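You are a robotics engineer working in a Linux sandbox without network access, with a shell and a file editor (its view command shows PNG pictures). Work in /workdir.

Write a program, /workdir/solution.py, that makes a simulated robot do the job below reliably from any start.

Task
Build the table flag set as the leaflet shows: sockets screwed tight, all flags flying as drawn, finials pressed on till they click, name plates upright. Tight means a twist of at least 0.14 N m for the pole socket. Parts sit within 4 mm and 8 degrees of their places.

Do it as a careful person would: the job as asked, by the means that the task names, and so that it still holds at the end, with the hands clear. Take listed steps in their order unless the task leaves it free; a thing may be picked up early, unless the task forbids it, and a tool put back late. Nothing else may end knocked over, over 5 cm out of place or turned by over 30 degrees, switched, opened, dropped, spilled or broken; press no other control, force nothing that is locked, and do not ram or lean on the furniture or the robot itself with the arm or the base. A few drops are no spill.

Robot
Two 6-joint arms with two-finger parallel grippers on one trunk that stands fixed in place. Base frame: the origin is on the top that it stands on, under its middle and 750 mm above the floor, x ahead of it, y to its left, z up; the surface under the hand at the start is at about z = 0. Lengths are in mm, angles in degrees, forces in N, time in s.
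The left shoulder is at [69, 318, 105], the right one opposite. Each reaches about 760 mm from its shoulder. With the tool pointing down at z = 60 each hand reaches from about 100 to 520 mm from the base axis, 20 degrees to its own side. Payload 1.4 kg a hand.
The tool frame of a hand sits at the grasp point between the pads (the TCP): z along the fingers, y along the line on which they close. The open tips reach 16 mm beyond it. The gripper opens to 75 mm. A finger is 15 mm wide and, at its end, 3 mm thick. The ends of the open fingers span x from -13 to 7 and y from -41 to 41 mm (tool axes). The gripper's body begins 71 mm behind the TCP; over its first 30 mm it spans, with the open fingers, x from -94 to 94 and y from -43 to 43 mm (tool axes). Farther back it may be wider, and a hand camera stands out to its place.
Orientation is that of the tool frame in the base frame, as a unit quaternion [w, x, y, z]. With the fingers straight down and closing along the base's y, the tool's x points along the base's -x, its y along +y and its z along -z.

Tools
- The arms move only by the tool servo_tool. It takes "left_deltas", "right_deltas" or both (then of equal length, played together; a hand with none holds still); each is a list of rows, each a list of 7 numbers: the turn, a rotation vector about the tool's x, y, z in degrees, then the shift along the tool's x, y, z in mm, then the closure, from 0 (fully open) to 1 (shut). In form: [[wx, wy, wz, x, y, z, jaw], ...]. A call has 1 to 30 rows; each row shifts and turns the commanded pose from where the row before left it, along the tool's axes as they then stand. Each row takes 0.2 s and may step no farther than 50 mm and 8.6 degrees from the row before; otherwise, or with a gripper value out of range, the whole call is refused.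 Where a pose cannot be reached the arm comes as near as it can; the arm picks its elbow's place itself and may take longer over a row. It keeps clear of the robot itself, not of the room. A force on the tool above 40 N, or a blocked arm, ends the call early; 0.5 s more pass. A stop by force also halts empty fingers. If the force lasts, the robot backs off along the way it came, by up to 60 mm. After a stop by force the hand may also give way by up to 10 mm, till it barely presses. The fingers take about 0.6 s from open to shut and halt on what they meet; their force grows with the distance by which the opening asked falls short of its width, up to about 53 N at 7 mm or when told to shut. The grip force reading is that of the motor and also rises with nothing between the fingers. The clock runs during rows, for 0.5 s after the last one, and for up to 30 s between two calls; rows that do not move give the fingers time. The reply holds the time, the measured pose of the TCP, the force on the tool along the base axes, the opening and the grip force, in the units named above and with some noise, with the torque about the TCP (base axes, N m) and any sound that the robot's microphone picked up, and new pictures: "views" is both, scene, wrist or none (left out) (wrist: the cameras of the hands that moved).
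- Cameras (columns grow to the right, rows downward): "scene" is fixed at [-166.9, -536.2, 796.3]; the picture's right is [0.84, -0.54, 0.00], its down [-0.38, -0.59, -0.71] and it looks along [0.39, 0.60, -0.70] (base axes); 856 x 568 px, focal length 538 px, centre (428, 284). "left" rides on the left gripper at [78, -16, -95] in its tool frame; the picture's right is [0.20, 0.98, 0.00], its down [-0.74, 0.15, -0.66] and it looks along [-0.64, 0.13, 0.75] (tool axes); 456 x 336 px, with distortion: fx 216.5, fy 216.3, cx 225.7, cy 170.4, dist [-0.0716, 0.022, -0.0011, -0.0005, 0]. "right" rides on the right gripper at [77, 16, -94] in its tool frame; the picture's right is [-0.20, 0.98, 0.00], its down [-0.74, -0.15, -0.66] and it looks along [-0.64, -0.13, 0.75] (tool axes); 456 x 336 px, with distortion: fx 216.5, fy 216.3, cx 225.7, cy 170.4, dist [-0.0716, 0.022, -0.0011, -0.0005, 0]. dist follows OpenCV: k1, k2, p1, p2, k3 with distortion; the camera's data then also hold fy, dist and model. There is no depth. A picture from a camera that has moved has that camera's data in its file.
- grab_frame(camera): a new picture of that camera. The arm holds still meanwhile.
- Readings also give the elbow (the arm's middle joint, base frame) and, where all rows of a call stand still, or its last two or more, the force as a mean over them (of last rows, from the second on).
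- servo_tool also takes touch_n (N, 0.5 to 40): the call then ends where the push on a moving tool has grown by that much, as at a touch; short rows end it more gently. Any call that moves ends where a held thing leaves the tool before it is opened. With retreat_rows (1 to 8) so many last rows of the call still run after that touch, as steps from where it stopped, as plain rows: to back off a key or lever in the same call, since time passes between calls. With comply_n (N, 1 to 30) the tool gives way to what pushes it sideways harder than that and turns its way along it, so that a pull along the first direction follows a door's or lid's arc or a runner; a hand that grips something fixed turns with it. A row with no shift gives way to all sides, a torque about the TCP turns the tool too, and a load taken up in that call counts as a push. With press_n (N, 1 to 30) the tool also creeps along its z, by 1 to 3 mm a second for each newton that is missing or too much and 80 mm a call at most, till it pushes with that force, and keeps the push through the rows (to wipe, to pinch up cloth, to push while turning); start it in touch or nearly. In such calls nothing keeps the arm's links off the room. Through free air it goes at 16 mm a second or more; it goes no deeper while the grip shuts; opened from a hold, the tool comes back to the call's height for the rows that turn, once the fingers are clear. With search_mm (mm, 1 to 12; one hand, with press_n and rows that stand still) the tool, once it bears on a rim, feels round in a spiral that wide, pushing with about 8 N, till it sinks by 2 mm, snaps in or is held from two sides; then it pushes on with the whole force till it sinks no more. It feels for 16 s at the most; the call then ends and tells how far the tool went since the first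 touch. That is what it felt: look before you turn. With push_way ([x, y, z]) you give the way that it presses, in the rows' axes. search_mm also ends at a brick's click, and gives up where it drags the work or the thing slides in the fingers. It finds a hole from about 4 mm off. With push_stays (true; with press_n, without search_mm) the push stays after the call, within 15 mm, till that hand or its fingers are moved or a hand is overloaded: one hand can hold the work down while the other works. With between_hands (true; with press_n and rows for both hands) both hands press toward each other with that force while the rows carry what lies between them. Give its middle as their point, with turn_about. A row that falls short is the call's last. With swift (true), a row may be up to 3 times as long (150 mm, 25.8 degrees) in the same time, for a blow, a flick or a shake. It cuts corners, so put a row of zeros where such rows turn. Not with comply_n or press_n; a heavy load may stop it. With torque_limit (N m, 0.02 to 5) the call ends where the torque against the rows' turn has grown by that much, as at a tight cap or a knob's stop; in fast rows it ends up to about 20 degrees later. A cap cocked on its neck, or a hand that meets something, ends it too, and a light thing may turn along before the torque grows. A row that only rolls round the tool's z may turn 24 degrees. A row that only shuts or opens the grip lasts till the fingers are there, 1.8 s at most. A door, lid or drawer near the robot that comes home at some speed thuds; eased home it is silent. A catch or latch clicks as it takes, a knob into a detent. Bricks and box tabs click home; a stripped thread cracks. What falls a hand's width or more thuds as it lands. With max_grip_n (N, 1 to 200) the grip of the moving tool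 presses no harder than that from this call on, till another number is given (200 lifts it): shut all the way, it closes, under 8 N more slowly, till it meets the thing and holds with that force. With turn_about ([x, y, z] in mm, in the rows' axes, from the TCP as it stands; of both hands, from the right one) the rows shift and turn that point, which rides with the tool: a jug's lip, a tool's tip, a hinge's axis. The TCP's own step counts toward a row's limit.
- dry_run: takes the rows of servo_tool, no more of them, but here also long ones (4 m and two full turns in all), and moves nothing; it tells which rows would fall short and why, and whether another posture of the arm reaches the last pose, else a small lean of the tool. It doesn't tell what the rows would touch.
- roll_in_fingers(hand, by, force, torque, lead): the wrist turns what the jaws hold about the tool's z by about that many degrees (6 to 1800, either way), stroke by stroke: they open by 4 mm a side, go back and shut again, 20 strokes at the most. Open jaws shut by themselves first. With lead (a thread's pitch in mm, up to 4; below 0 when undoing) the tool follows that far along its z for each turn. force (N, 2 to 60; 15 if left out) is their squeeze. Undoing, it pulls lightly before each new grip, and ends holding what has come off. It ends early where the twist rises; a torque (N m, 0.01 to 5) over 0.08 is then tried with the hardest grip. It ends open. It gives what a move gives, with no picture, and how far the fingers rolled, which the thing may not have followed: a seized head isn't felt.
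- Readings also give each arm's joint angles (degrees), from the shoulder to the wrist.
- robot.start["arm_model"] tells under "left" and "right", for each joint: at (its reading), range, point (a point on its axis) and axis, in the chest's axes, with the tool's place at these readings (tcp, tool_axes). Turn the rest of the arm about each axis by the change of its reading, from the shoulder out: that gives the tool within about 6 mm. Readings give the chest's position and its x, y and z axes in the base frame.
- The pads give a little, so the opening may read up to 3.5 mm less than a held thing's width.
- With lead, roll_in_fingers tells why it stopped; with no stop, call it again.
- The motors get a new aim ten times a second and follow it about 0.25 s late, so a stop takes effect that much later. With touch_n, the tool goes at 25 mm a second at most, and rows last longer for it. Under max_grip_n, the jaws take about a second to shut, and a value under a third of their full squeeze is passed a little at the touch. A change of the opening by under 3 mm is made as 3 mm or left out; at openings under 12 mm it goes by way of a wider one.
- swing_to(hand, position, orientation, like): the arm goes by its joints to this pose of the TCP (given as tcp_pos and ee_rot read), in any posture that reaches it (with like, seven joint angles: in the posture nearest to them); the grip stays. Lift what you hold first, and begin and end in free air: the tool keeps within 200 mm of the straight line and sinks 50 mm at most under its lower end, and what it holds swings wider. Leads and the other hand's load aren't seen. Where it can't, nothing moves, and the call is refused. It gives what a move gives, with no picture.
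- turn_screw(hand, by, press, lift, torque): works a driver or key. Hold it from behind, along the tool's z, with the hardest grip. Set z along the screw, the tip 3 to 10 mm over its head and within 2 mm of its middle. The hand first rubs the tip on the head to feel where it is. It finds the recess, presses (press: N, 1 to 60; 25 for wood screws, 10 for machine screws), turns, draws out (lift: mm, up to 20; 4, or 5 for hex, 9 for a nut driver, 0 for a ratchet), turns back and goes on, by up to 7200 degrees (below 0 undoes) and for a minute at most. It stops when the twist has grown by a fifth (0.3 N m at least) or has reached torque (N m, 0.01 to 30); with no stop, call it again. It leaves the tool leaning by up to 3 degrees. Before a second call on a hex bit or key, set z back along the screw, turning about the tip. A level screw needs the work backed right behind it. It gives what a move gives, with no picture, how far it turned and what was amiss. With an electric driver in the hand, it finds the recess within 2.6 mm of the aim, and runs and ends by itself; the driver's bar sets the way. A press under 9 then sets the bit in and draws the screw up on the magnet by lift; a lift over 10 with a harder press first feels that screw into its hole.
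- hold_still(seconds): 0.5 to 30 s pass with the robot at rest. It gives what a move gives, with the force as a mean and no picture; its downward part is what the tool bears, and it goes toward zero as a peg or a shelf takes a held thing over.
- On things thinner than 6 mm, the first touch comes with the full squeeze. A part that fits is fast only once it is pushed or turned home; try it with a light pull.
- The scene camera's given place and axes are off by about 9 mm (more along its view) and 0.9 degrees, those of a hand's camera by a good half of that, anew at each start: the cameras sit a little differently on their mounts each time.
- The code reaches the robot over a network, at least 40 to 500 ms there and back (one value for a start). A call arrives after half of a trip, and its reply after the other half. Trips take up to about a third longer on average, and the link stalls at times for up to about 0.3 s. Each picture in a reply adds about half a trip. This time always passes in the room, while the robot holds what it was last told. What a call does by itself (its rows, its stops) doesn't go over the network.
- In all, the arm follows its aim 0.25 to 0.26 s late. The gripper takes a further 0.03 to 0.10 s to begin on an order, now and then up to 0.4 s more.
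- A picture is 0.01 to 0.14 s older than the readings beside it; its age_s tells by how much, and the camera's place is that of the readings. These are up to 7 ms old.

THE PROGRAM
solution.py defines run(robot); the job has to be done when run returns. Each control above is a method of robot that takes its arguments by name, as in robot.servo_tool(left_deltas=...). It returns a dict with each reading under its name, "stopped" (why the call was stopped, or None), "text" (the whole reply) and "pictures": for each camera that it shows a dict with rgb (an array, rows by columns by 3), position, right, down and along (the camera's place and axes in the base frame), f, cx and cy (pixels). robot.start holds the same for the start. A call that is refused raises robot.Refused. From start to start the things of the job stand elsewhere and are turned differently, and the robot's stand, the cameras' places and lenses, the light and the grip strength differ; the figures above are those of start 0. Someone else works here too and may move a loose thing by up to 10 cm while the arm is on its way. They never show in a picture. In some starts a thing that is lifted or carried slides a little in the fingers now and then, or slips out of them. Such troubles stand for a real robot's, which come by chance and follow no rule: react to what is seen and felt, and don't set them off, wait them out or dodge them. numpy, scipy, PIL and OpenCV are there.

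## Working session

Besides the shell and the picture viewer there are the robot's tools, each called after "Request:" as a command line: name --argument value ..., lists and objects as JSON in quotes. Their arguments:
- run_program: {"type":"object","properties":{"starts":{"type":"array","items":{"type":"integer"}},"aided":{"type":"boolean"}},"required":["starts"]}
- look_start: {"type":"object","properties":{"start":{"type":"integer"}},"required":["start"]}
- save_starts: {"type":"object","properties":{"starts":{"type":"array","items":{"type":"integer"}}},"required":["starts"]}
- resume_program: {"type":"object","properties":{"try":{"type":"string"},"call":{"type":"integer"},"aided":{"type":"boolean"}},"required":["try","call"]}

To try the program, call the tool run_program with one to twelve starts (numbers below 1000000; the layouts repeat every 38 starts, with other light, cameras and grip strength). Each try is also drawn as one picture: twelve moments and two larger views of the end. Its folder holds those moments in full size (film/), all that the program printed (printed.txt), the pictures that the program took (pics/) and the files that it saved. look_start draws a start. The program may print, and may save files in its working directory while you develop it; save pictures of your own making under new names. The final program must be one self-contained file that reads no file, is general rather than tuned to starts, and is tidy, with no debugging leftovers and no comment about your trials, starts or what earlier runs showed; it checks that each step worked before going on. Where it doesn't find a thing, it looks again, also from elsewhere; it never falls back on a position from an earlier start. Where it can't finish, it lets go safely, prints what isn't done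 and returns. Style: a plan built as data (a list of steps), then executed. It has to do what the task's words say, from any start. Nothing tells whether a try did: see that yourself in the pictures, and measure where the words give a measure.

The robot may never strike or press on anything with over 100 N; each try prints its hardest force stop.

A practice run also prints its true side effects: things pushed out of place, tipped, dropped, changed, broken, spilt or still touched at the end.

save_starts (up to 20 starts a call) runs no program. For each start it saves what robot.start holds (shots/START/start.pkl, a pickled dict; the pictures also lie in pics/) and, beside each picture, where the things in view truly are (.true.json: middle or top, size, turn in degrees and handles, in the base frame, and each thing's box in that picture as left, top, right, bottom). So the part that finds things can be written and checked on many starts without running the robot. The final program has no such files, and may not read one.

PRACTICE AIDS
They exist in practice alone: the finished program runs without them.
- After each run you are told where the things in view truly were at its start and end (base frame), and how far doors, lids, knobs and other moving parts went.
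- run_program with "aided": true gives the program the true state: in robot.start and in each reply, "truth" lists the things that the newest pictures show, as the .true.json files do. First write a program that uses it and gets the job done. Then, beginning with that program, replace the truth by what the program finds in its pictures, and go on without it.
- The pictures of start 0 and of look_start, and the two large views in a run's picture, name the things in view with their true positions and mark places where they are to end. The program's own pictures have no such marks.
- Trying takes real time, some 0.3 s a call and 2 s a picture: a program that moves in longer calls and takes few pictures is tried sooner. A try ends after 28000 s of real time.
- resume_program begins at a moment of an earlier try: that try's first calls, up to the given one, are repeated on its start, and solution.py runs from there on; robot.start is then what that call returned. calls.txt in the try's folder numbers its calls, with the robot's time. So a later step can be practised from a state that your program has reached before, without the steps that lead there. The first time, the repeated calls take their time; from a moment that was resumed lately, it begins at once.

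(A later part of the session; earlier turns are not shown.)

```bash
cd /workdir && cat dev.py && cat tt.py && cat > e29.py <<'EOF'
from ed import *
sub('p_knots','4 * ramp((ahead * ways).sum(-1), 20, 0)','6 * ramp((ahead * ways).sum(-1), 20, -10)')
EOF
python e29.py && python build.py dev.py x3.py && python t132.py
```

```text
# development helpers, appended to the program in practice runs only
import pickle,time,sys,os,glob,json,io,traceback
np.set_printoptions(precision=2,suppress=True,linewidth=170)
class Logged:
    def __init__(s,robot): s.r=robot; s.start=robot.start; s.Refused=robot.Refused; s.log=[]; s.n=0; s.last=robot.start; s.truth=robot.start.get('truth')
    def __getattr__(s,name):
        if name.startswith('__'): raise AttributeError(name)
        def f(**k):
            r=getattr(s.r,name)(**k)
            if name!='dry_run': s.n+=1; s.last=r
            if r.get('truth'): s.truth=r['truth']
            s.log.append((name,k,{a:b for a,b in r.items() if a!='pictures'})); return r
        return f
_look=Arm.look
def _logged_look(self):
    v=_look(self); v.call=self.robot.n; v.clock=self.reply['clock']; save_view(v,self); return v
Arm.look=_logged_look
def save_view(v,arm):
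    d={k:getattr(v,k) for k in ('side','read','way','width','camera','tool','gains','call','clock')}; d['png']=cv2.imencode('.png',v.rgb)[1]
    d['things']=[(t.kind.name,t.pose.copy(),t is arm.held) for t in CELL[0].things[3:]] if CELL else []; d['truth']=arm.robot.truth
    os.makedirs('views',exist_ok=True); pickle.dump(d,open(f'views/{v.call:04d}.pkl','wb'))
CELL=[]
def _named():
    out={}
    for k,v in globals().items():
        if isinstance(v,type) and v.__module__==Arm.__module__ or isinstance(v,(Kind,Thing,Grips)): out[k]=v
        elif isinstance(v,(tuple,list)) and v and isinstance(v[0],(Kind,Thing,Grips)): out.update({f'{k}{i}':x for i,x in enumerate(v)})
    return out
def checkpoint(cell,index,label,state=None):
    ids={id(v):k for k,v in _named().items()}; ids[id(cell.robot)]='robot'
    class P(pickle.Pickler):
        def persistent_id(s,o): return ids.get(id(o))
    r=cell.robot.last
    for a in cell.arms: a.reply={k:v for k,v in a.reply.items() if k!='pictures'}
    with open(f'ck_{cell.robot.n:04d}.pkl','wb') as f:
        pickle.dump((r['clock'],list(r['left_joint angles'])+list(r['right_joint angles']),cell.robot.n,index,label),f); P(f).dump((cell,state))
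    print(f'== ck {cell.robot.n} clock {r["clock"]:.0f} cpu {time.process_time():.0f} next {index} {label}')
def restore(robot):
    r=robot.start; me=np.array(list(r['left_joint angles'])+list(r['right_joint angles'])); best=None
    for fn in sorted(glob.glob('/workdir/runs/*/ck_*.pkl')):
        try: c,q,n,i,l=pickle.load(open(fn,'rb'))
        except Exception: continue
        d=abs(c-r['clock'])*.2+np.abs(me-q).max()
        if best is None or d<=best[0]: best=(d,fn)
    named=_named(); named['robot']=robot
    class U(pickle.Unpickler):
        def persistent_load(s,k): return named[k]
    with open(best[1],'rb') as f:
        c,q,n,i,l=pickle.load(f); cell,state=U(f).load()
    robot.n=n; print('resumed',best,i,l)
    for a in cell.arms: a.riders=getattr(a,'riders',{}); a.take_readings(r)
    cell.busy=None
    for t in cell.things: t.pose=twist(untwist(t.pose))
    return cell,i,state
def begin(robot):
    robot=Logged(robot)
    cell,i,state=restore(robot) if robot.start['clock']>5 else (Cell(robot),0,None)
    CELL.append(cell); return cell,i,state
def finish(cell):
    pickle.dump(dict(calls=cell.robot.log),open('log.pkl','wb')); print('end clock',cell.robot.last['clock'],'cpu',round(time.process_time()),'calls',cell.robot.n)
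def truths(cell,*names):
    T=cell.robot.truth or []
    if not isinstance(T,list): T=sum([v if isinstance(v,list) else v['things'] for v in T.values()],[])
    out=[]
    for t in T:
        if any(n in t['name'] for n in names) and 'yaw' in t:
            s=(t['name'],t['centre'],t['yaw'],t['tilt'])
            if s not in out: out.append(s)
    return out
def state_line(arm,tag=''):
    r=arm.reply; n=arm.name
    print(tag,'part',arm.held.pose[:3,3] if arm.held else arm.tool[:3,3],'lag',arm.aim-arm.read,'F',r[n+'_wrist_force'],'T',r[n+'_wrist_torque'],'w',arm.width,[l for l in r['text'].split('\n') if not l.startswith(('left','right','chest','clock'))])
def raw(arm,rows,**k):
    jaw=float(np.clip(1-arm.opening/OPENING,0,1))
    arm.take_readings(arm.robot.servo_tool(**{arm.name+'_deltas':[[*map(float,r),jaw] for r in rows]},**k))
def read_way(arm,way):
    """true direction -> direction in the rows' axes"""
    t=links(arm.stated_root,arm.build.read_joints(arm.solve(np.array([arm.tool,nudge(arm.tool,np.r_[way*2,0,0,0])])),0))[:,6]
    return unit((inverse(t[0])@t[1])[:3,3])
import pickle,glob
def truth_at(run,call):
    T=pickle.load(open(f'/workdir/runs/{run}/views/{call:04d}.pkl','rb'))['truth'] or []
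    if not isinstance(T,list): T=sum([v if isinstance(v,list) else v['things'] for v in T.values()],[])
    return T
def vcalls(run): return sorted(int(f[-8:-4]) for f in glob.glob(f'/workdir/runs/{run}/views/*.pkl'))
def track(run,name,lo,hi,near=None):
    last=None
    for c in vcalls(run):
        if lo<=c<=hi:
            s=sorted({(*map(int,t['centre']),int(t['yaw']),int(t['tilt'])) for t in truth_at(run,c) if name in t['name'] and 'yaw' in t and (near is None or abs(t['centre'][0]-near[0])+abs(t['centre'][1]-near[1])<near[2])})
            if s and s!=last: print(c,*s,end='; '); last=s
    print()
044_start56 63 21s
   move: left cost 0.5 w 14.6 grasp at [-5.3 0. 35.9] tilt 50 goal [0. 0. 0.] lean 0
   move: left cost 0.0 w 14.6 grasp at [-5.2 -0.1 36.6] tilt 50 goal [0. 0. 0.] lean 0
   DBG meeting for office flag giver holds German flag 14.6 [-5. -0. 37.] [ 0.8 0. -0.6] riders ['office flag']
   DBG 80 grip mins [np.float64(6.1), np.float64(5.4)] stages [6.5 7.3 7.8 5.4 6.4 6.5] count [62 58 58 34 34 34]
   meet left 4.838255267158092 14.6 [2.3 0. 4. ]
   offered 0.08 0.69 [ 0.7 -1.7 2.8 -1. 0.4 0.8]
   DBG meeting for German flag giver holds office flag 14.6 [2. 0. 4.] [0. 0. 1.] riders ['German flag']
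   DBG 80 grip mins [np.float64(0.8), np.float64(8.8)] stages [1.6 2.2 2.2 8.8 8.8 8.8] count [31 29 29 29 29 28]
   meet right 0.6690167254171708 1.2 [28.7 0. 21.1]
   offered 0.80 0.85 [ 0.1 1. -0.3 -0.2 0. -0.3]
044_start60 69 14s
   move: right cost 5.7 w 14.6 grasp at [-5. 12.3 23.3] tilt 70 goal [0. 0. 0.] lean 0
   move: right cost 0.0 w 14.6 grasp at [-3.7 10.5 22. ] tilt 70 goal [0. 0. 0.] lean 0
   DBG meeting for German flag giver holds Chinese flag 14.6 [-4. 11. 22.] [ 0.4 -0.9 -0.3] riders ['German flag']
   DBG 80 grip mins [np.float64(0.3), np.float64(12.6)] stages [ 0.3 0.4 0.5 12.9 13.1 13.1] count [57 38 38 42 4 4]
   meet right -1.134615332162327 1.2 [52.8 -0. 24. ]
   offered 0.88 0.94 [-0.4 0.8 0.1 0.2 -0. -0.1]
   DBG meeting for Chinese flag giver holds German flag 1.2 [53. -0. 24.] [-0.9 0. 0.5] riders ['Chinese flag']
   DBG 80 grip mins [np.float64(6.3), np.float64(19.2)] stages [ 6.5 6.7 6.7 20.2 20.2 20.2] count [26 26 26 10 5 5]
   meet left 5.715614540604809 1.2 [79. -0. 6.7]
   offered 0.76 0.81 [-0.1 -1.9 -0.2 0.1 0.2 0. ]
044_start74 121 22s
   move: right cost 6.0 w 14.6 grasp at [-4.3 13.3 27.1] tilt 100 goal [0. 0. 0.] lean 0
   move: right cost 0.0 w 14.6 grasp at [-3.3 10.9 27.9] tilt 100 goal [0. 0. 0.] lean 0
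   DBG meeting for German flag giver holds Chinese flag 14.6 [-3. 11. 28.] [ 0.3 -0.9 0.2] riders ['German flag', 'office flag']
   DBG 80 grip mins [np.float64(0.5), np.float64(12.3)] stages [ 0.5 0.7 0.8 12.3 14. 14.7] count [58 57 57 62 50 50]
   meet right -0.9185527530514407 1.2 [55. -0. 35.7]
   offered 0.68 0.83 [ 0. 0.6 0.3 0.1 -0.2 -0.1]
   DBG meeting for Chinese flag giver holds German flag 1.2 [55. -0. 36.] [-1. 0. 0.] riders ['Chinese flag', 'office flag']
   DBG 80 grip mins [np.float64(0.4), np.float64(7.4)] stages [0.4 0.4 0.4 7.4 7.4 7.4] count [31 30 30 37 26 24]
   meet left -0.8473609037078562 1.2 [28.7 0. 37.1]
   offered 0.85 0.87 [ 0.2 -1.1 0.1 -0.2 0.1 0.3]
```

```bash
cd /workdir && cat > x9.py <<'EOF'
# long tug experiment on the tangle layouts
N=int(os.getcwd().split('start')[-1]) if 'start' in os.getcwd() else 0
_hold=None
def _looking_hold(self,seconds):
    r=Logged.__getattr__(self,'hold_still')(seconds=seconds)
    cell=CELL[0]; _looking_hold.n+=1
    if _looking_hold.n%2==1:
        for a in cell.arms: a.take_readings(r); a.look()
        r=self.last
    return r
_looking_hold.n=0
Logged.hold_still=_looking_hold
if N % 38 in (18,22,36):
    LAST_STAGE=2; CAP_TROUBLES=2; CAP_CLOCK=1100
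    if N>80: TUGS=(6,12,18,24,*[28]*18)
    if N==98:
        _pc=pull_costs
        def pull_costs(flag,grasps,*a): return _pc(flag,grasps,*a)-3*(carry(grasps,[(-2,0,8)])[:,0,X]<10)
    _pa=pull_apart
    def pull_apart(cell,knot):
        _pa.n=getattr(_pa,'n',0)+1
        if cell.robot.last['clock']>1100: raise Abort
        _pa(cell,knot)
EOF
python build.py dev.py x3.py x9.py && cp -r src src_045 && python -c "import solution" && cat src/s_plan.py
```

```text
# ---------------------------------------------------------------- the plan

@dataclass(eq=False)
class Step:
    """One piece of the job, and the kind of part and the place that it is about.

    Stages come in the leaflet's order; within a stage, the order is free."""
    stage: int
    text: str
    action: callable
    kind: Kind = None
    place: int = None
    done: bool = False
    troubles: int = 0


def make_plan():
    places = list(enumerate(("China", "office", "Germany")))
    return [Step(0, "look round", survey),
            Step(1, "find the parts", take_stock),
            Step(2, "pull apart any flags that are stuck together", untangle_flags),
            *(Step(3, f"screw the {name} socket tight", fit_socket, SOCKET, k) for k, name in places),
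            *(Step(4, f"stand the {name} pole in its socket", place_pole, POLE, k) for k, name in places),
            *(Step(5, f"fly the {name} flag", fit_flag, FLAGS[k], k) for k, name in places[::-1]),
            *(Step(6, f"press on the {name} finial", press_finial, FINIAL, k) for k, name in places),
            *(Step(7, f"stand the {kind.name} in its slot", stand_plate, kind, k) for k, kind in enumerate(PLATES)),
            Step(8, "check that all flags still fly as drawn", check_flags)]


MOST_TROUBLES = 6


def attempt(robot, text, action, *arguments):
    """Does something, and tells whether it worked."""
    try:
        action(*arguments)
        return True
    except (Trouble, robot.Refused, ArithmeticError, LookupError, ValueError) as trouble:
        print(f"{text}: {trouble}")
        return False


def back_off(cell, arm):
    """Takes a hand out of its work, the way it came, and sees what it still holds."""
    tight = cell.space(arm).clearance(arm.joints)[0] < 8
    if arm.held is not None and gripping(arm):
        if tight:
            arm.glide(shift(z=np.clip(arm.arrived[2, 3] - arm.tool[2, 3], 12, 100)) @ arm.tool, 4)
    elif tight:
        if arm.held is None and arm.opening == 0 and arm.width > 3:
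            let_go(arm)
        withdraw(arm, 30)
    if arm.held is not None:
        check_grip(arm)


def recover(cell, afresh):
    """Gets ready for another try after trouble; to begin afresh, the hands put down what they hold."""
    cell.busy, cell.zones = None, []
    for arm in cell.arms:
        attempt(cell.robot, "back off", back_off, cell, arm)
    for thing in list(cell.lost):
        seats = [place for place, part in cell.mounted.items() if part is thing]
        attempt(cell.robot, f"find the {thing.kind.name}", *((check_seat, cell, *seats[0]) if seats else (find_again, cell, thing)))
    cell.lost.clear()
    for arm in cell.arms:
        if arm.held is not None and afresh(arm.held):
            attempt(cell.robot, "put the part down", put_away, cell, arm)


def open_steps(cell, steps):
    """The steps still to do, the next one first. A part that has left its seat opens its step again."""
    held = [arm.held.kind for arm in cell.arms if arm.held]
    return sorted((step for step in steps if not step.done or step.kind and (step.kind, step.place) not in cell.mounted),
                  key=lambda step: (step.stage, step.kind not in held, step.troubles))


def carry_out(cell, steps):
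    while (step := next(iter(open_steps(cell, steps)), None)) and step.troubles < MOST_TROUBLES:
        cell.troubles = step.troubles
        step.done = attempt(cell.robot, step.text, step.action, cell, *[step.place] * bool(step.kind))
        if not step.done:
            step.troubles += 1
            recover(cell, lambda part: step.troubles % 2 == 0 and part.kind in (SOCKET, FINIAL, *FLAGS))


def clear_hands(cell):
    recover(cell, lambda part: True)
    for arm in cell.arms:
        attempt(cell.robot, "park", cell.park, arm)


def run(robot):
    cell, steps = Cell(robot), make_plan()
    carry_out(cell, steps)
    clear_hands(cell)
    left = [step.text for step in open_steps(cell, steps)]
    print("not done: " + "; ".join(left) if left else "the flag set is built")
```

Request:
run_program --starts '[56,60,74,94,98,112]' --aided true

```text
start 56: the program ran to its end; ended at 1124 s after 480 calls; force stops 0; side effects: none; picture: runs/045_start56/film.png
truly, at the start (base frame, mm): flag set base middle [318.0, 9.0, 17.0], turned -168.0 degrees; flag pole middle [288.0, 365.0, 87.0], turned -90.0 degrees; chinese table flag middle [472.0, -322.0, 13.0], turned -127.0 degrees; flag pole middle [348.0, 365.0, 87.0], turned -90.0 degrees; office flag middle [308.0, -306.0, 16.0], turned -179.0 degrees; flag pole middle [408.0, 365.0, 87.0], turned -90.0 degrees; german table flag middle [348.0, -252.0, 37.0], turned -89.0 degrees; china name plate middle [348.0, -385.0, 25.0], turned 0.0 degrees; germany name plate middle [348.0, -350.0, 25.0], turned 0.0 degrees; pole socket middle [218.0, 254.0, 12.0], turned 126.0 degrees; finial middle [304.0, 331.0, 16.0], turned 129.0 degrees; pole socket middle [437.0, 140.0, 14.0], turned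 64.0 degrees; finial middle [350.0, 195.0, 16.0], turned 178.0 degrees; pole socket middle [351.0, 251.0, 22.0], turned -177.0 degrees; finial middle [269.0, 194.0, 16.0], turned 56.0 degrees; pole board middle [348.0, 295.0, 18.0], turned -90.0 degrees
truly, at the end (base frame, mm): flag set base middle [318.0, 9.0, 17.0], turned -168.0 degrees; flag pole middle [288.0, 365.0, 87.0], turned -90.0 degrees; chinese table flag middle [472.0, -322.0, 13.0], turned -127.0 degrees; flag pole middle [348.0, 365.0, 87.0], turned -90.0 degrees; office flag middle [282.0, 187.0, 28.0], turned -114.0 degrees; flag pole middle [408.0, 365.0, 87.0], turned -90.0 degrees; german table flag middle [350.0, 205.0, 35.0], turned 154.0 degrees; china name plate middle [348.0, -385.0, 25.0], turned 0.0 degrees; germany name plate middle [348.0, -350.0, 25.0], turned 0.0 degrees; pole socket middle [218.0, 254.0, 12.0], turned 126.0 degrees; finial middle [304.0, 331.0, 16.0], turned 129.0 degrees; pole socket middle [437.0, 140.0, 14.0], turned 63.0 degrees; finial middle [350.0, 195.0, 16.0], turned 178.0 degrees; pole socket middle [351.0, 251.0, 22.0], turned -177.0 degrees; finial middle [269.0, 194.0, 16.0], turned 56.0 degrees; pole board middle [348.0, 295.0, 18.0], turned -90.0 degrees
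1 left; 2 troubles

start 60: the program ran to its end; ended at 1092 s after 411 calls; force stops 0; side effects: none; picture: runs/045_start60/film.png
truly, at the start (base frame, mm): flag set base middle [275.0, 2.0, 17.0], turned -136.0 degrees; flag pole middle [288.0, 365.0, 87.0], turned -90.0 degrees; chinese table flag middle [437.0, -245.0, 16.0], turned -107.0 degrees; flag pole middle [348.0, 365.0, 87.0], turned -90.0 degrees; office flag middle [288.0, -252.0, 37.0], turned -90.0 degrees; flag pole middle [408.0, 365.0, 87.0], turned -90.0 degrees; german table flag middle [387.0, -253.0, 14.0], turned 141.0 degrees; china name plate middle [348.0, -385.0, 25.0], turned 0.0 degrees; germany name plate middle [348.0, -350.0, 25.0], turned 0.0 degrees; pole socket middle [236.0, 302.0, 16.0], turned -163.0 degrees; finial middle [254.0, 348.0, 16.0], turned -108.0 degrees; pole socket middle [254.0, 423.0, 12.0], turned 47.0 degrees; finial middle [379.0, 237.0, 16.0], turned -16.0 degrees; pole socket middle [459.0, 181.0, 14.0], turned -82.0 degrees; finial middle [218.0, 201.0, 8.0], turned -155.0 degrees; pole board middle [348.0, 295.0, 18.0], turned -90.0 degrees
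truly, at the end (base frame, mm): flag set base middle [275.0, 2.0, 17.0], turned -136.0 degrees; flag pole middle [288.0, 365.0, 87.0], turned -90.0 degrees; chinese table flag middle [283.0, -129.0, 8.0], turned -32.0 degrees; flag pole middle [348.0, 365.0, 87.0], turned -90.0 degrees; office flag middle [288.0, -252.0, 37.0], turned -90.0 degrees; flag pole middle [408.0, 365.0, 87.0], turned -90.0 degrees; german table flag middle [374.0, -89.0, 5.0], turned 80.0 degrees; china name plate middle [348.0, -385.0, 25.0], turned 0.0 degrees; germany name plate middle [348.0, -350.0, 25.0], turned 0.0 degrees; pole socket middle [236.0, 302.0, 16.0], turned -163.0 degrees; finial middle [254.0, 348.0, 16.0], turned -108.0 degrees; pole socket middle [254.0, 423.0, 12.0], turned 47.0 degrees; finial middle [379.0, 237.0, 16.0], turned -16.0 degrees; pole socket middle [459.0, 181.0, 14.0], turned -82.0 degrees; finial middle [218.0, 201.0, 8.0], turned -155.0 degrees; flag board middle [348.0, -295.0, 21.0], turned -90.0 degrees
1 left; 2 troubles

start 74: the program ran to its end; ended at 1195 s after 485 calls; force stops 0; side effects: none; picture: runs/045_start74/film.png
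truly, at the start (base frame, mm): flag set base middle [259.0, 25.0, 17.0], turned -10.0 degrees; flag pole middle [238.0, 365.0, 87.0], turned -90.0 degrees; chinese table flag middle [352.0, -257.0, 16.0], turned 139.0 degrees; flag pole middle [298.0, 365.0, 87.0], turned -90.0 degrees; office flag middle [277.0, -309.0, 15.0], turned -8.0 degrees; flag pole middle [358.0, 365.0, 87.0], turned -90.0 degrees; german table flag middle [279.0, -267.0, 16.0], turned 164.0 degrees; china name plate middle [283.0, -385.0, 25.0], turned -8.0 degrees; germany name plate middle [288.0, -350.0, 25.0], turned -8.0 degrees; pole socket middle [379.0, 233.0, 20.0], turned 132.0 degrees; finial middle [258.0, 333.0, 16.0], turned 179.0 degrees; pole socket middle [191.0, 415.0, 12.0], turned 94.0 degrees; finial middle [206.0, 206.0, 16.0], turned 119.0 degrees; pole socket middle [406.0, 353.0, 16.0], turned -12.0 degrees; finial middle [179.0, 325.0, 8.0], turned 175.0 degrees; pole board middle [298.0, 295.0, 18.0], turned -90.0 degrees
truly, at the end (base frame, mm): flag set base middle [259.0, 25.0, 17.0], turned -10.0 degrees; flag pole middle [238.0, 365.0, 87.0], turned -90.0 degrees; chinese table flag middle [350.0, -116.0, 29.0], turned 46.0 degrees; flag pole middle [298.0, 365.0, 87.0], turned -90.0 degrees; office flag middle [246.0, -105.0, 8.0], turned -85.0 degrees; flag pole middle [358.0, 365.0, 87.0], turned -90.0 degrees; german table flag middle [204.0, -104.0, 7.0], turned 103.0 degrees; china name plate middle [283.0, -385.0, 25.0], turned -8.0 degrees; germany name plate middle [288.0, -350.0, 25.0], turned -8.0 degrees; pole socket middle [191.0, 415.0, 12.0], turned 94.0 degrees; finial middle [206.0, 206.0, 16.0], turned 119.0 degrees; pole socket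 middle [406.0, 353.0, 16.0], turned -12.0 degrees; flag board middle [296.0, -295.0, 21.0], turned -98.0 degrees; leaflet middle [553.0, 80.0, 133.0], turned -90.0 degrees; white plug middle [589.0, -170.0, 12.0], turned 102.0 degrees; yellow lead middle [453.0, -385.0, 7.0]
1 left; 1 troubles

start 94: the program ran to its end; ended at 592 s after 268 calls; force stops 0; side effects: flag germany is still touched; picture: runs/045_start94/film.png
truly, at the start (base frame, mm): flag set base middle [318.0, 9.0, 17.0], turned -168.0 degrees; flag pole middle [288.0, 365.0, 87.0], turned -90.0 degrees; chinese table flag middle [472.0, -322.0, 13.0], turned -127.0 degrees; flag pole middle [348.0, 365.0, 87.0], turned -90.0 degrees; office flag middle [308.0, -306.0, 16.0], turned -179.0 degrees; flag pole middle [408.0, 365.0, 87.0], turned -90.0 degrees; german table flag middle [348.0, -252.0, 37.0], turned -89.0 degrees; china name plate middle [348.0, -385.0, 25.0], turned 0.0 degrees; germany name plate middle [348.0, -350.0, 25.0], turned 0.0 degrees; pole socket middle [218.0, 254.0, 12.0], turned 126.0 degrees; finial middle [304.0, 331.0, 16.0], turned 129.0 degrees; pole socket middle [437.0, 140.0, 14.0], turned 64.0 degrees; finial middle [350.0, 195.0, 16.0], turned 178.0 degrees; pole socket middle [351.0, 251.0, 22.0], turned -177.0 degrees; finial middle [269.0, 194.0, 16.0], turned 56.0 degrees; pole board middle [348.0, 295.0, 18.0], turned -90.0 degrees
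truly, at the end (base frame, mm): flag set base middle [318.0, 9.0, 17.0], turned -168.0 degrees; flag pole middle [288.0, 365.0, 87.0], turned -90.0 degrees; chinese table flag middle [472.0, -322.0, 13.0], turned -127.0 degrees; flag pole middle [348.0, 365.0, 87.0], turned -90.0 degrees; office flag middle [289.0, 85.0, 56.0], turned -83.0 degrees; flag pole middle [408.0, 365.0, 87.0], turned -90.0 degrees; german table flag middle [268.0, 152.0, 52.0], turned -92.0 degrees; china name plate middle [348.0, -385.0, 25.0], turned 0.0 degrees; germany name plate middle [348.0, -350.0, 25.0], turned 0.0 degrees; pole socket middle [218.0, 254.0, 12.0], turned 126.0 degrees; finial middle [304.0, 331.0, 16.0], turned 129.0 degrees; pole socket middle [437.0, 140.0, 14.0], turned 64.0 degrees; finial middle [350.0, 195.0, 16.0], turned 178.0 degrees; pole socket middle [351.0, 251.0, 22.0], turned -177.0 degrees; finial middle [254.0, 201.0, 16.0], turned -168.0 degrees; pole board middle [348.0, 295.0, 18.0], turned -90.0 degrees
1 left; 2 troubles

start 98: the program ran to its end; ended at 480 s after 215 calls; force stops 0; side effects: none; picture: runs/045_start98/film.png
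truly, at the start (base frame, mm): flag set base middle [275.0, 2.0, 17.0], turned -136.0 degrees; flag pole middle [288.0, 365.0, 87.0], turned -90.0 degrees; chinese table flag middle [437.0, -245.0, 16.0], turned -107.0 degrees; flag pole middle [348.0, 365.0, 87.0], turned -90.0 degrees; office flag middle [288.0, -252.0, 37.0], turned -90.0 degrees; flag pole middle [408.0, 365.0, 87.0], turned -90.0 degrees; german table flag middle [387.0, -253.0, 14.0], turned 141.0 degrees; china name plate middle [348.0, -385.0, 25.0], turned 0.0 degrees; germany name plate middle [348.0, -350.0, 25.0], turned 0.0 degrees; pole socket middle [236.0, 302.0, 16.0], turned -163.0 degrees; finial middle [254.0, 348.0, 16.0], turned -108.0 degrees; pole socket middle [254.0, 423.0, 12.0], turned 47.0 degrees; finial middle [379.0, 237.0, 16.0], turned -16.0 degrees; pole socket middle [459.0, 181.0, 14.0], turned -82.0 degrees; pole board middle [348.0, 295.0, 18.0], turned -90.0 degrees; flag board middle [348.0, -295.0, 21.0], turned -90.0 degrees
truly, at the end (base frame, mm): flag set base middle [275.0, 2.0, 17.0], turned -136.0 degrees; flag pole middle [288.0, 365.0, 87.0], turned -90.0 degrees; chinese table flag middle [183.0, -46.0, 32.0], turned -44.0 degrees; flag pole middle [348.0, 365.0, 87.0], turned -90.0 degrees; office flag middle [288.0, -252.0, 37.0], turned -90.0 degrees; flag pole middle [408.0, 365.0, 87.0], turned -90.0 degrees; german table flag middle [231.0, -29.0, 34.0], turned 69.0 degrees; china name plate middle [348.0, -385.0, 25.0], turned 0.0 degrees; germany name plate middle [348.0, -350.0, 25.0], turned 0.0 degrees; pole socket middle [236.0, 302.0, 16.0], turned -163.0 degrees; finial middle [254.0, 348.0, 16.0], turned -108.0 degrees;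 pole socket middle [254.0, 423.0, 12.0], turned 47.0 degrees; finial middle [379.0, 237.0, 16.0], turned -16.0 degrees; pole socket middle [459.0, 181.0, 14.0], turned -82.0 degrees; flag board middle [348.0, -295.0, 21.0], turned -90.0 degrees; yellow plug middle [503.0, -175.0, 12.0], turned 77.0 degrees
1 left; 2 troubles

start 112: the program ran to its end; ended at 1017 s after 365 calls; force stops 0; side effects: none; picture: runs/045_start112/film.png
truly, at the start (base frame, mm): flag set base middle [259.0, 25.0, 17.0], turned -10.0 degrees; flag pole middle [238.0, 365.0, 87.0], turned -90.0 degrees; chinese table flag middle [352.0, -257.0, 16.0], turned 139.0 degrees; flag pole middle [298.0, 365.0, 87.0], turned -90.0 degrees; office flag middle [277.0, -309.0, 15.0], turned -8.0 degrees; flag pole middle [358.0, 365.0, 87.0], turned -90.0 degrees; german table flag middle [279.0, -267.0, 16.0], turned 164.0 degrees; china name plate middle [283.0, -385.0, 25.0], turned -8.0 degrees; germany name plate middle [288.0, -350.0, 25.0], turned -8.0 degrees; pole socket middle [379.0, 233.0, 20.0], turned 132.0 degrees; finial middle [258.0, 333.0, 16.0], turned 179.0 degrees; pole socket middle [191.0, 415.0, 12.0], turned 94.0 degrees; finial middle [206.0, 206.0, 16.0], turned 119.0 degrees; pole socket middle [406.0, 353.0, 16.0], turned -12.0 degrees; finial middle [179.0, 325.0, 8.0], turned 175.0 degrees; pole board middle [298.0, 295.0, 18.0], turned -90.0 degrees
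truly, at the end (base frame, mm): flag set base middle [259.0, 25.0, 17.0], turned -10.0 degrees; flag pole middle [238.0, 365.0, 87.0], turned -90.0 degrees; chinese table flag middle [350.0, -116.0, 29.0], turned 1.0 degrees; flag pole middle [298.0, 365.0, 87.0], turned -90.0 degrees; office flag middle [249.0, -103.0, 29.0], turned -104.0 degrees; flag pole middle [358.0, 365.0, 87.0], turned -90.0 degrees; german table flag middle [249.0, -101.0, 71.0], turned 76.0 degrees; china name plate middle [284.0, -385.0, 25.0], turned -8.0 degrees; germany name plate middle [288.0, -350.0, 25.0], turned -8.0 degrees; pole socket middle [379.0, 233.0, 20.0], turned 132.0 degrees; finial middle [258.0, 333.0, 16.0], turned 179.0 degrees; pole socket middle [191.0, 415.0, 12.0], turned 94.0 degrees; finial middle [206.0, 206.0, 16.0], turned 119.0 degrees; pole socket middle [406.0, 353.0, 16.0], turned -12.0 degrees; finial middle [179.0, 325.0, 8.0], turned 175.0 degrees; flag board middle [296.0, -296.0, 21.0], turned -98.0 degrees
0 left; 1 troubles
```

```bash
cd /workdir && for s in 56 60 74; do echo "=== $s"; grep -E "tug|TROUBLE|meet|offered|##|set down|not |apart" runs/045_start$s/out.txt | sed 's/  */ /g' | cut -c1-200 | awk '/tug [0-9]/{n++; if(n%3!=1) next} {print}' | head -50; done
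```

```text
=== 56
## look round 0
## find the parts 0
== ck 63 clock 138 cpu 50 next 0 pull apart any flags that are stuck together
## pull apart any flags that are stuck together 0
 best tug German flag office flag -2.6492107312804976 length 28 own [np.float64(0.9447176155636448), np.float64(9.026628432163948)] [-1. 0. -0.]
 best tug office flag German flag -2.6492107312804976 length 28 own [np.float64(6.2204319507484005), np.float64(5.406071653155858)] [-0.01 -0.01 -1. ]
 best tug office flag German flag -2.6492107312804976 length 28 own [np.float64(6.2204319507484005), np.float64(5.406071653155858)] [-0.01 -0.01 -1. ]
 meet left 4.755617442454834 14.6 [2.31 0. 4. ]
 offered 0.65 0.79 [ -1.89 7.75 -10.83 2.96 -1.04 -1.92]
 best tug German flag office flag -1.710342902848339 length 28 own [np.float64(0.9447176155636448), np.float64(9.026628432163948)] [-1. 0. -0.]
 meet right 0.6047677350037524 1.2 [28.7 0. 21.13]
 offered 0.34 0.56 [ 0.07 -0.57 1.92 0.84 1.12 0.24]
 tug 6 apart 26.8 | [ 2.99 -3.55 -1. -0.26 0.57 -0.9 ] [ 1.4 1. -0.3] 13.2 | [ 4.2 23.41 0.13 1.15 -0.41 6.98] [ 1.1 -2.3 1.3] 0.8
 set down miss [-0.4 1.07 -1.05 -0.05 -0.06 0.04]
 set down miss [-0.61 -0.5 -2.84 -0.5 0.22 0.02]
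the German flag is not where it was
the German flag is not where it was
the German flag is not where it was
TROUBLE at call 313 []
pull apart any flags that are stuck together: the German flag doesn't show clearly
== ck 313 clock 1082 cpu 286 next 0 pull apart any flags that are stuck together
## pull apart any flags that are stuck together 1
TROUBLE at call 326 []
pull apart any flags that are stuck together: no camera gets to see the place
== ck 326 clock 1124 cpu 290 next 0 pull apart any flags that are stuck together
## aborted
not done
=== 60
## look round 0
## find the parts 0
== ck 73 clock 213 cpu 56 next 0 pull apart any flags that are stuck together
## pull apart any flags that are stuck together 0
 best tug German flag Chinese flag -1.0135788923306919 length 44 own [np.float64(10.49114611000026), np.float64(5.207051509882546)] [-0.07 0.02 -1. ]
 best tug Chinese flag German flag -1.0135788923306928 length 44 own [np.float64(0.7793695977867611), np.float64(8.247155612587608)] [-0.95 0. -0.31]
 best tug German flag Chinese flag -1.0135788923306919 length 44 own [np.float64(10.49114611000026), np.float64(5.207051509882546)] [-0.07 0.02 -1. ]
 meet right 10.553098048568597 1.2 [35. -0. 5.92]
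 offered 0.65 0.69 [ 1.36 -2.44 0.52 -2. -0.25 -0.87]
 best tug Chinese flag German flag 33.77936959778676 length 44 own [np.float64(0.7793695977867611), np.float64(8.247155612587608)] [-0.95 0. -0.31]
 meet left 1.3042609367300566 1.2 [15.7 0. 14.87]
 offered 0.43 0.83 [-1.64 3. -1.26 0.52 -0.92 -0.14]
 tug 6 apart 3.9 | [-2.65 -0.02 1.3 -0.24 -0.47 -0.61] [ 3.7 -1.5 -2.8] 1.3 | [ 1.15 -1.14 -0.17 0.01 0.1 -0.24] [-2.8 3.6 3.1] 0.7
 tug 20 apart 15.5 | [-6.56 1.19 3.47 -0.45 -0.28 -1.06] [ 12.9 -10. -10.1] 1.3 | [ 4.66 -3.31 -7.4 -0.52 0.82 -0.47] [-12.5 14.5 10. ] 0.7
 tug 20 apart 31.5 | [-12.52 4.08 7.29 -0.57 -0.09 -1.91] [ 13.1 -11.1 -9.1] 1.0 | [ 10.8 -6.01 -13.16 -0.93 1.38 -0.73] [-12.4 12.5 9.1] 0.7
 tug 20 apart 48.3 | [-20.45 9.16 12.16 -0.79 0.15 -2.5 ] [ 12.2 -13.3 -10.5] 1.0 | [ 14.81 -8.24 -17.8 -0.89 1.59 -0.55] [-11. 17.8 9.4] 0.7
 tug 20 apart 63.2 | [-25.54 13.63 16. -0.54 -0.3 -2.55] [ 12.1 -15.1 -12.1] 1.0 | [ 19.61 -11.97 -21.46 -0.91 1.67 -0.55] [-13.2 15.9 10.7] 0.7
 tug 20 apart 76.7 | [-29.17 18.2 19.38 -0.79 -0.2 -2.35] [ 13.2 -11.4 -10.5] 0.9 | [ 24.25 -15.71 -24.87 -0.89 1.58 -0.59] [-11.1 16.3 9. ] 0.7
TROUBLE at call 209 []
pull apart any flags that are stuck together: the right arm can't bear down in that posture
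== ck 210 clock 856 cpu 71 next 0 pull apart any flags that are stuck together
## pull apart any flags that are stuck together 1
 set down miss [-1.24 -0.14 -3.03 -0.37 0.56 -0.04]
the German flag is not where it was
 best tug German flag Chinese flag -10.934697853190496 length 8 own [np.float64(0.3472572531582972), np.float64(11.466695450168572)] [ 0.92 0. -0.4 ]
 best tug Chinese flag German flag -10.934697853190494 length 8 own [np.float64(0.2180448936512073), np.float64(12.921641200907128)] [-0.59 -0. -0.81]
 best tug Chinese flag German flag -10.934697853190494 length 8 own [np.float64(0.2180448936512073), np.float64(12.921641200907128)] [-0.59 -0. -0.81]
 meet right 5.892916315657246 1.2 [38.92 0. 48. ]
 offered 0.26 0.37 [ 0.19 1.79 3.03 -2.93 -0.84 -1.06]
TROUBLE at call 281 []
pull apart any flags that are stuck together: the fingers missed the Chinese flag and shut to 0 mm
 set down miss [-0.05 0.27 -0.74 -0.06 -0. 0.09]
== ck 291 clock 1092 cpu 99 next 0 pull apart any flags that are stuck together
## aborted
not done
=== 74
## look round 0
## find the parts 0
== ck 117 clock 397 cpu 106 next 0 pull apart any flags that are stuck together
## pull apart any flags that are stuck together 0
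 best tug Chinese flag German flag -7.304999886344636 length 36 own [np.float64(0.280263203631946), np.float64(7.327241808221821)] [-0.81 -0. 0.59]
 best tug German flag Chinese flag -7.304999886344636 length 36 own [np.float64(0.41473691002341634), np.float64(12.39026472621454)] [ 0.98 -0.03 -0.2 ]
 best tug German flag office flag -3.274031633086204 length 32 own [np.float64(1.1688798022013387), np.float64(14.832500227450657)] [0.7 0. 0.71]
 best tug office flag German flag -3.2740316330861994 length 32 own [np.float64(4.057088564712473), np.float64(18.230137389674887)] [ 0.59 -0. 0.81]
 best tug German flag Chinese flag -7.304999886344636 length 36 own [np.float64(0.41473691002341634), np.float64(12.39026472621454)] [ 0.98 -0.03 -0.2 ]
 meet right -1.017572419168602 1.2 [55. -0. 35.69]
 offered 0.36 0.59 [-2.06 0.57 -1.68 1.58 -0.92 -1.85]
TROUBLE at call 163 []
pull apart any flags that are stuck together: the fingers missed the German flag and shut to 0 mm
== ck 164 clock 528 cpu 121 next 0 pull apart any flags that are stuck together
## pull apart any flags that are stuck together 1
 set down miss [-0.82 -1.58 -1.16 -0.39 0.29 0.06]
 best tug Chinese flag German flag -7.1935141736434325 length 36 own [np.float64(0.24622158670380986), np.float64(7.293200191293688)] [-0.81 0. 0.59]
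 best tug German flag Chinese flag -7.1935141736434325 length 36 own [np.float64(0.5602642396527564), np.float64(12.444820450801629)] [ 0.98 -0.03 -0.21]
 best tug German flag office flag -3.4162746520735787 length 32 own [np.float64(1.058693404222557), np.float64(15.038976954287813)] [0.71 0. 0.7 ]
 best tug office flag German flag -3.416274652073575 length 32 own [np.float64(4.025031943703863), np.float64(18.261683390744665)] [ 0.59 -0. 0.81]
 best tug Chinese flag German flag -7.1935141736434325 length 36 own [np.float64(0.24622158670380986), np.float64(7.293200191293688)] [-0.81 0. 0.59]
 meet left -1.2681994378905859 1.2 [27. 0. 35.77]
 offered 0.46 0.63 [-3.68 5.94 -0.27 -2.3 -2.35 -2.59]
 best tug German flag Chinese flag -7.219031620058173 length 36 own [np.float64(0.5602642396527564), np.float64(12.444820450801629)] [ 0.98 -0.03 -0.21]
 meet right -0.11950871733525292 1.2 [55.08 -0. 40. ]
 offered 0.55 0.62 [ 1.14 -1.96 1.36 -1.58 -0.38 1.74]
 tug 6 apart 5.0 | [-0.06 -3.04 0.77 -0.36 -0.11 -0.14] [1.2 5.4 0.8] 1.1 | [ 1.17 1.27 -2.14 0.38 -0.02 0.28] [ 0.6 -4.9 0.6] 1.1
 tug 20 apart 15.6 | [ 1.59 -7.06 0.26 -0.68 -0.18 -0.23] [-1.2 18.1 -5.5] 0.9 | [ 2.84 7.33 -6.18 0.89 0.09 0.74] [ 5.1 -19.6 7.7] 0.9
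 tug 20 apart 22.9 | [ 2.2 -9.81 0.56 -0.57 -0.34 -0.25] [ 2. 18.7 -4.7] 0.9 | [ 3.19 11.69 -7.41 0.92 -0.02 0.95] [ 0.5 -19. 5.3] 0.9
 tug 20 apart 30.1 | [ 3.45 -13.04 1.18 -0.43 -0.44 -0.21] [ 0.2 19. -5.5] 1.1 | [ 3.8 15.63 -8.03 0.91 0.05 1.13] [ 1.8 -18.9 5.5] 1.1
 tug 20 apart 42.0 | [ 2.74 -18.98 1.09 -0.74 -0.17 -0.1 ] [-0.2 19.3 -4. ] 1.1 | [ 1.82 20.94 -12.04 1.3 0.45 1.06] [ 2. -17.6 5.2] 0.9
 set down miss [-0.2 0.97 -1.76 0.34 0.31 -0.06]
 set down miss [-0.84 -0.3 -0.76 -0.23 0.34 0.22]
## aborted
not done
```

```bash
cd /workdir && for s in 94 98 112; do echo "=== $s"; grep -E "tug [0-9]|TROUBLE|meet|offered|##|set down|not |apart|no " runs/045_start$s/out.txt | grep -v "^##\|^==" | sed 's/  */ /g' | cut -c1-200 | awk '/tug [0-9]/{n++; if(n%2!=1) next} {print}' | head -50; done; for s in 56 60 74 94 98 112; do echo $s; python -c "
from tt import *
for n in ('german t','chinese','office'): track('045_start$s',n,60,600)
" | cut -c1-1100; done
```

```text
=== 94
 meet left 4.921992346159442 14.6 [2.31 0. 4. ]
 offered 0.63 0.75 [-1.32 0.14 -1.38 1.29 -0.74 -3.15]
 meet right 0.41429154452756034 1.2 [28.7 0. 21.13]
 offered 0.33 0.60 [-1.26 0.09 -3.77 -0.33 1.12 0.78]
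TROUBLE at call 119 []
pull apart any flags that are stuck together: the fingers missed the German flag and shut to 0 mm
 set down miss [-0.81 -1.53 -0.87 -0.41 0.34 -0.11]
 meet right 9.346339643014137 1.2 [41. -0. 43.69]
 offered 0.44 0.57 [ 1.32 0.11 -0.03 0.57 -0.45 0.15]
TROUBLE at call 186 []
pull apart any flags that are stuck together: the hand doesn't get square to the office flag
 set down miss [-2.01 3.63 11.25 0.7 -0.93 0.74]
not done
=== 98
 meet right 3.2927339512675387 14.6 [-4.91 0. 41.27]
 offered 0.58 0.65 [ 0.74 -3.14 0.29 1.61 1.33 1.61]
TROUBLE at call 106 ['heard: thud', 'stopped in row 9 (right hand): the held thing left the tool; the commanded pose is now the measured one']
pull apart any flags that are stuck together: the left arm was stopped: stopped in row 9 (right hand): the held thing left the tool; the commanded pose is now the measured one
TROUBLE at call 107 []
back off: the Chinese flag is not between the fingers
TROUBLE at call 148 ['stopped in row 5 (right hand): the held thing left the tool; the commanded pose is now the measured one']
pull apart any flags that are stuck together: the right arm was stopped: stopped in row 5 (right hand): the held thing left the tool; the commanded pose is now the measured one
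TROUBLE at call 149 []
back off: the German flag is not between the fingers
not done
=== 112
TROUBLE at call 108 []
pull apart any flags that are stuck together: the fingers missed the Chinese flag and shut to 18 mm
 meet right 1.7166341889453698 1.2 [53. -0. 51.77]
 offered 0.28 0.65 [-1.29 0.74 -1.71 -0.25 -0.58 -0.42]
 meet left -1.2639646366880255 1.2 [27. 0. 35.77]
 offered 0.79 0.88 [ 1.6 2.1 -3.87 2.59 -0.29 -0.63]
 tug 6 apart 3.8 | [ 1.42 3.06 -2.38 0.93 -0.37 0.68] [-1.4 -1.8 0. ] 0.8 | [-1.21 0.56 -0.33 -0.24 0.01 0.4 ] [3. 3.9 0.7] 0.8
 tug 18 apart 10.9 | [ 4.56 6.54 -2.73 1.02 -0.62 0.95] [ -6.3 -12.5 2.4] 0.8 | [-2.79 -1.56 -1.15 -0.66 0.01 0.48] [ 9.8 17. 0.4] 0.8
 tug 28 apart 22.0 | [ 8.92 11.42 -4.89 1.32 -0.52 1.31] [-10. -20.7 3. ] 0.8 | [-4.9 -5.48 -1.31 -0.82 -0. 0.41] [13.8 25.5 -1. ] 0.8
 tug 28 apart 30.8 | [10.41 14.71 -5.28 0.94 -0.27 0.92] [-11.1 -21.1 3.5] 0.8 | [-7.87 -9.72 -0.59 -0.75 -0.12 0.43] [13.1 25.5 0.1] 0.8
 tug 28 apart 182.5 | [ 47.55 115.62 -26.05 17.35 -2.8 27.21] [ 0.3 -1. 1.1] 0.8 | [ -3.33 -69.68 -10.69 -14.46 -4.23 -5.5 ] [1.3 5.4 0.7] 0.8
 set down miss [-1.65 1.38 -1.8 0.42 0.24 -0.04]
 set down miss [-0.47 -1.11 -0.97 -0.05 0.31 -0.17]
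56
61 (348, -252, 37, -89, 1); 87 (342, -252, 68, -97, 2); 89 (260, 82, 256, -115, 56); 91 (260, 83, 255, -115, 56); 94 (260, 83, 254, -115, 56); 105 (261, 83, 254, -115, 55); 108 (306, 49, 279, -95, 84); 110 (306, 49, 280, -95, 84); 112 (306, 48, 280, -95, 84); 115 (306, 46, 264, -94, 95); 124 (309, 39, 253, -94, 101); 134 (330, -423, 269, 153, 99); 142 (352, 146, 86, -177, 100); 150 (357, 152, 43, -168, 82); 267 (350, 205, 35, 154, 149); 
61 (472, -322, 13, -127, 88); 
61 (308, -306, 16, -179, 90); 87 (295, -300, 47, 173, 90); 89 (234, 43, 203, 143, 83); 91 (234, 43, 203, 144, 83); 94 (234, 43, 202, 144, 83); 97 (234, 44, 202, 144, 83); 108 (317, -9, 240, -147, 94); 110 (317, -9, 241, -146, 94); 112 (318, -9, 241, -146, 94); 115 (325, -18, 240, -77, 105); 124 (332, -26, 237, -63, 110); 134 (263, -424, 293, 173, 144); 142 (292, 112, 100, -154, 135); 150 (292, 127, 53, 176, 139); 267 (282, 187, 28, -114, 86); 
60
61 (387, -253, 14, 141, 90); 94 (388, -252, 52, 138, 92); 96 (374, -26, 227, -174, 52); 98 (373, -25, 227, -174, 52); 104 (372, -25, 227, -174, 52); 112 (373, -27, 227, -172, 51); 115 (246, 98, 260, 58, 120); 117 (246, 98, 259, 58, 120); 124 (246, 99, 258, 59, 121); 132 (245, 99, 261, 59, 120); 140 (243, 100, 261, 60, 121); 148 (241, 102, 262, 65, 123); 156 (238, 105, 264, 73, 125); 164 (234, 107, 266, 79, 127); 165 (233, 107, 266, 79, 127); 172 (232, 108, 267, 82, 127); 180 (231, 110, 268, 84, 127); 188 (231, 110, 269, 85, 127); 189 (231, 110, 270, 85, 127); 196 (229, 111, 270, 85, 127); 209 (333, 83, 191, 73, 138); 210 (333, 84, 191, 73, 138); 213 (460, -40, 122, 31, 151); 221 (465, -38, 53, 31, 140); 228 (470, -63, 7, 86, 90); 266 (468, -63, 37, 86, 89); 268 (388, 22, 223, 67, 57); 271 (385, 25, 223, 69, 54); 273 (381, 27, 224, 72, 51); 276 (376, 29, 226, 78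, 49); 282 (374, 30, 227, 78, 49); 285 (362, -87, 33, 93, 54); 
61 (437, -245, 16, -107, 90); 94 (438, -246, 51, -110, 83); 96 (424, -29, 224, 159, 62); 104 (423, -28, 224, 159, 62); 112 (423, -29, 225, 160, 62); 115 (253, 49, 252, 162, 95); 120 (253, 49, 251, 162, 95); 132 (253, 50, 253, 163, 95); 140 (252, 50, 252, 164, 94); 141 (253, 50, 252, 164, 94); 148 (255, 49, 249, 164, 94); 149 (256, 49, 249, 164, 94); 156 (260, 47, 245, 164, 94); 157 (260, 47, 245, 164, 95); 164 (262, 46, 241, 164, 95); 172 (266, 44, 239, 164, 95); 173 (266, 44, 238, 164, 95); 180 (268, 42, 236, 164, 95); 188 (272, 39, 235, 164, 95); 196 (274, 36, 231, 164, 95); 209 (348, -11, 151, 134, 108); 213 (372, -93, 105, 31, 134); 221 (377, -91, 53, 31, 143); 228 (397, -137, 8, 9, 90); 266 (395, -136, 50, 8, 101); 268 (306, -41, 220, 11, 55); 271 (307, -45, 223, 16, 55); 273 (311, -51, 225, 23, 53); 276 (320, -58, 229, 36, 51); 282 (320, -54, 237, 27, 63); 285 (298, -135, 87, -33, 109); 
61 (288, -252, 37, -90, 1); 
74
61 (279, -267, 16, 164, 90); 148 (279, -263, 50, 163, 90); 150 (250, 9, 168, 98, 89); 154 (249, 9, 168, 98, 89); 157 (252, -1, 175, 97, 88); 164 (251, -11, 181, 100, 89); 168 (244, -22, 65, 70, 95); 176 (244, -22, 26, 70, 98); 213 (244, -21, 66, 74, 91); 215 (348, 112, 185, 48, 32); 217 (348, 107, 181, 49, 35); 219 (350, 104, 179, 51, 37); 230 (349, 105, 179, 51, 37); 232 (300, 51, 210, 97, 11); 234 (300, 51, 211, 97, 11); 240 (301, 51, 212, 97, 11); 248 (299, 49, 212, 96, 11); 256 (300, 51, 211, 96, 11); 264 (301, 55, 211, 96, 11); 272 (300, 58, 209, 96, 10); 280 (301, 60, 209, 96, 10); 288 (300, 63, 207, 96, 10); 296 (299, 67, 205, 97, 9); 297 (299, 67, 204, 97, 9); 306 (250, -98, 113, 76, 3); 315 (247, -104, 71, 76, 10); 323 (204, -104, 7, 103, 90); 
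61 (352, -257, 16, 139, 89); 148 (352, -253, 51, 139, 88); 150 (286, -30, 116, 63, 107); 154 (285, -30, 116, 63, 107); 157 (287, -34, 119, 57, 109); 164 (286, -35, 120, 54, 111); 168 (250, -95, 57, 46, 95); 176 (250, -95, 14, 46, 99); 213 (255, -93, 63, 50, 91); 215 (319, 59, 227, 33, 28); 217 (319, 50, 218, 33, 33); 219 (323, 45, 213, 34, 37); 230 (322, 45, 213, 34, 37); 232 (302, -12, 248, 97, 20); 234 (302, -13, 248, 97, 20); 236 (302, -13, 249, 97, 20); 240 (302, -13, 250, 97, 20); 248 (301, -14, 250, 98, 20); 249 (301, -14, 249, 98, 20); 256 (301, -15, 249, 98, 20); 264 (302, -16, 250, 98, 20); 272 (303, -17, 249, 98, 20); 280 (304, -20, 250, 98, 20); 288 (303, -22, 250, 99, 21); 296 (303, -26, 250, 99, 21); 306 (286, -423, 332, -29, 21); 315 (349, -116, 64, 46, 0); 323 (350, -116, 29, 46, 1); 
61 (277, -309, 15, -8, 90); 148 (277, -305, 49, -8, 90); 150 (210, -2, 159, -68, 98); 154 (209, -2, 159, -68, 98); 157 (212, -10, 165, -67, 99); 164 (211, -21, 171, -60, 99); 168 (202, -18, 67, -101, 86); 176 (202, -19, 30, -101, 83); 213 (201, -19, 66, -97, 89); 215 (321, 111, 153, -128, 143); 217 (321, 110, 149, -126, 142); 219 (322, 108, 147, -124, 141); 230 (322, 109, 147, -124, 140); 232 (308, 37, 171, -84, 162); 234 (308, 37, 172, -84, 162); 236 (309, 37, 172, -84, 162); 240 (309, 36, 173, -84, 162); 248 (307, 35, 173, -85, 162); 256 (308, 37, 172, -85, 163); 264 (309, 41, 171, -85, 163); 272 (309, 45, 170, -85, 163); 280 (309, 47, 169, -85, 164); 288 (308, 50, 168, -86, 164); 296 (307, 54, 165, -85, 165); 306 (248, -106, 71, -104, 174); 315 (247, -107, 29, -104, 179); 323 (246, -105, 8, -85, 90); 
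94
61 (348, -252, 37, -89, 1); 85 (353, -251, 70, -82, 2); 87 (263, 74, 259, -116, 55); 91 (263, 74, 258, -116, 55); 103 (263, 75, 258, -115, 55); 106 (305, 49, 275, -95, 84); 108 (306, 49, 276, -95, 84); 110 (306, 48, 276, -95, 84); 113 (307, 47, 291, -96, 75); 120 (310, 45, 303, -97, 66); 123 (378, -103, 151, -179, 66); 131 (391, -136, 29, -171, 5); 163 (390, -136, 66, -171, 5); 166 (374, 10, 182, -107, 45); 170 (373, 10, 183, -107, 46); 181 (382, 5, 189, -106, 44); 187 (411, -5, 198, -102, 43); 190 (302, 123, 108, -105, 91); 
61 (472, -322, 13, -127, 88); 
61 (308, -306, 16, -179, 90); 85 (319, -309, 49, -172, 89); 87 (235, 35, 207, 144, 83); 91 (235, 35, 206, 144, 83); 103 (235, 36, 206, 144, 83); 106 (316, -10, 237, -142, 95); 110 (317, -10, 238, -141, 95); 113 (311, -3, 242, 159, 86); 120 (306, 1, 248, 151, 80); 123 (331, -105, 99, 76, 84); 131 (332, -105, 5, 99, 89); 163 (331, -105, 42, 99, 90); 166 (319, -13, 144, 177, 50); 170 (318, -14, 144, 178, 49); 181 (328, -18, 150, 177, 50); 187 (363, -25, 151, 173, 48); 190 (305, 54, 92, -101, 114); 
98
61 (387, -253, 14, 141, 90); 94 (386, -254, 51, 138, 90); 96 (209, -33, 208, -40, 127); 100 (208, -33, 207, -40, 127); 103 (208, -44, 218, -42, 134); 107 (234, -30, 35, 67, 92); 149 (231, -29, 34, 69, 92); 
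61 (437, -245, 16, -107, 90); 94 (437, -249, 50, -110, 82); 96 (159, -30, 197, 62, 92); 100 (159, -30, 196, 63, 92); 103 (160, -35, 205, 57, 92); 107 (186, -46, 32, -45, 90); 149 (183, -46, 32, -44, 90); 
61 (288, -252, 37, -90, 1); 
112
61 (279, -267, 16, 164, 90); 111 (278, -267, 16, 164, 90); 135 (277, -268, 51, 164, 90); 137 (296, 3, 196, -151, 29); 139 (295, 3, 195, -151, 29); 145 (295, 3, 194, -151, 29); 154 (295, 4, 192, -151, 29); 156 (275, 98, 142, 69, 51); 160 (275, 98, 141, 69, 51); 163 (275, 99, 141, 69, 51); 173 (275, 100, 140, 69, 51); 181 (276, 101, 140, 69, 51); 189 (278, 105, 140, 69, 51); 197 (279, 108, 139, 69, 51); 205 (327, 224, 113, 97, 52); 212 (250, -95, 112, 76, 2); 222 (249, -101, 71, 76, 10); 
61 (352, -257, 16, 139, 89); 111 (351, -256, 16, 140, 89); 135 (350, -256, 46, 140, 91); 137 (345, 46, 229, -166, 32); 139 (345, 46, 228, -166, 32); 141 (345, 46, 228, -166, 33); 145 (345, 46, 227, -166, 33); 154 (345, 46, 225, -166, 32); 156 (229, 46, 167, 86, 54); 160 (229, 47, 166, 86, 54); 173 (230, 47, 165, 87, 53); 181 (229, 47, 165, 87, 53); 182 (229, 46, 165, 87, 53); 189 (227, 44, 166, 87, 54); 197 (224, 40, 166, 87, 54); 198 (224, 39, 166, 87, 54); 205 (231, -24, 151, 82, 58); 212 (286, -424, 333, -29, 22); 222 (349, -115, 63, 1, 0); 231 (350, -116, 29, 1, 1); 
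61 (277, -309, 15, -8, 90); 111 (277, -309, 15, -7, 90); 135 (276, -310, 50, -7, 91); 137 (317, -8, 161, 34, 148); 139 (317, -8, 160, 34, 148); 141 (316, -8, 160, 34, 148); 145 (316, -8, 159, 34, 148); 154 (316, -7, 157, 33, 148); 156 (301, 75, 118, -118, 127); 158 (301, 75, 117, -118, 127); 163 (300, 75, 116, -118, 127); 173 (301, 77, 116, -118, 127); 181 (301, 78, 115, -118, 127); 189 (303, 82, 115, -118, 128); 197 (305, 85, 114, -118, 128); 205 (360, 224, 86, -89, 129); 212 (249, -104, 71, -104, 174); 222 (249, -103, 29, -104, 179); 
```

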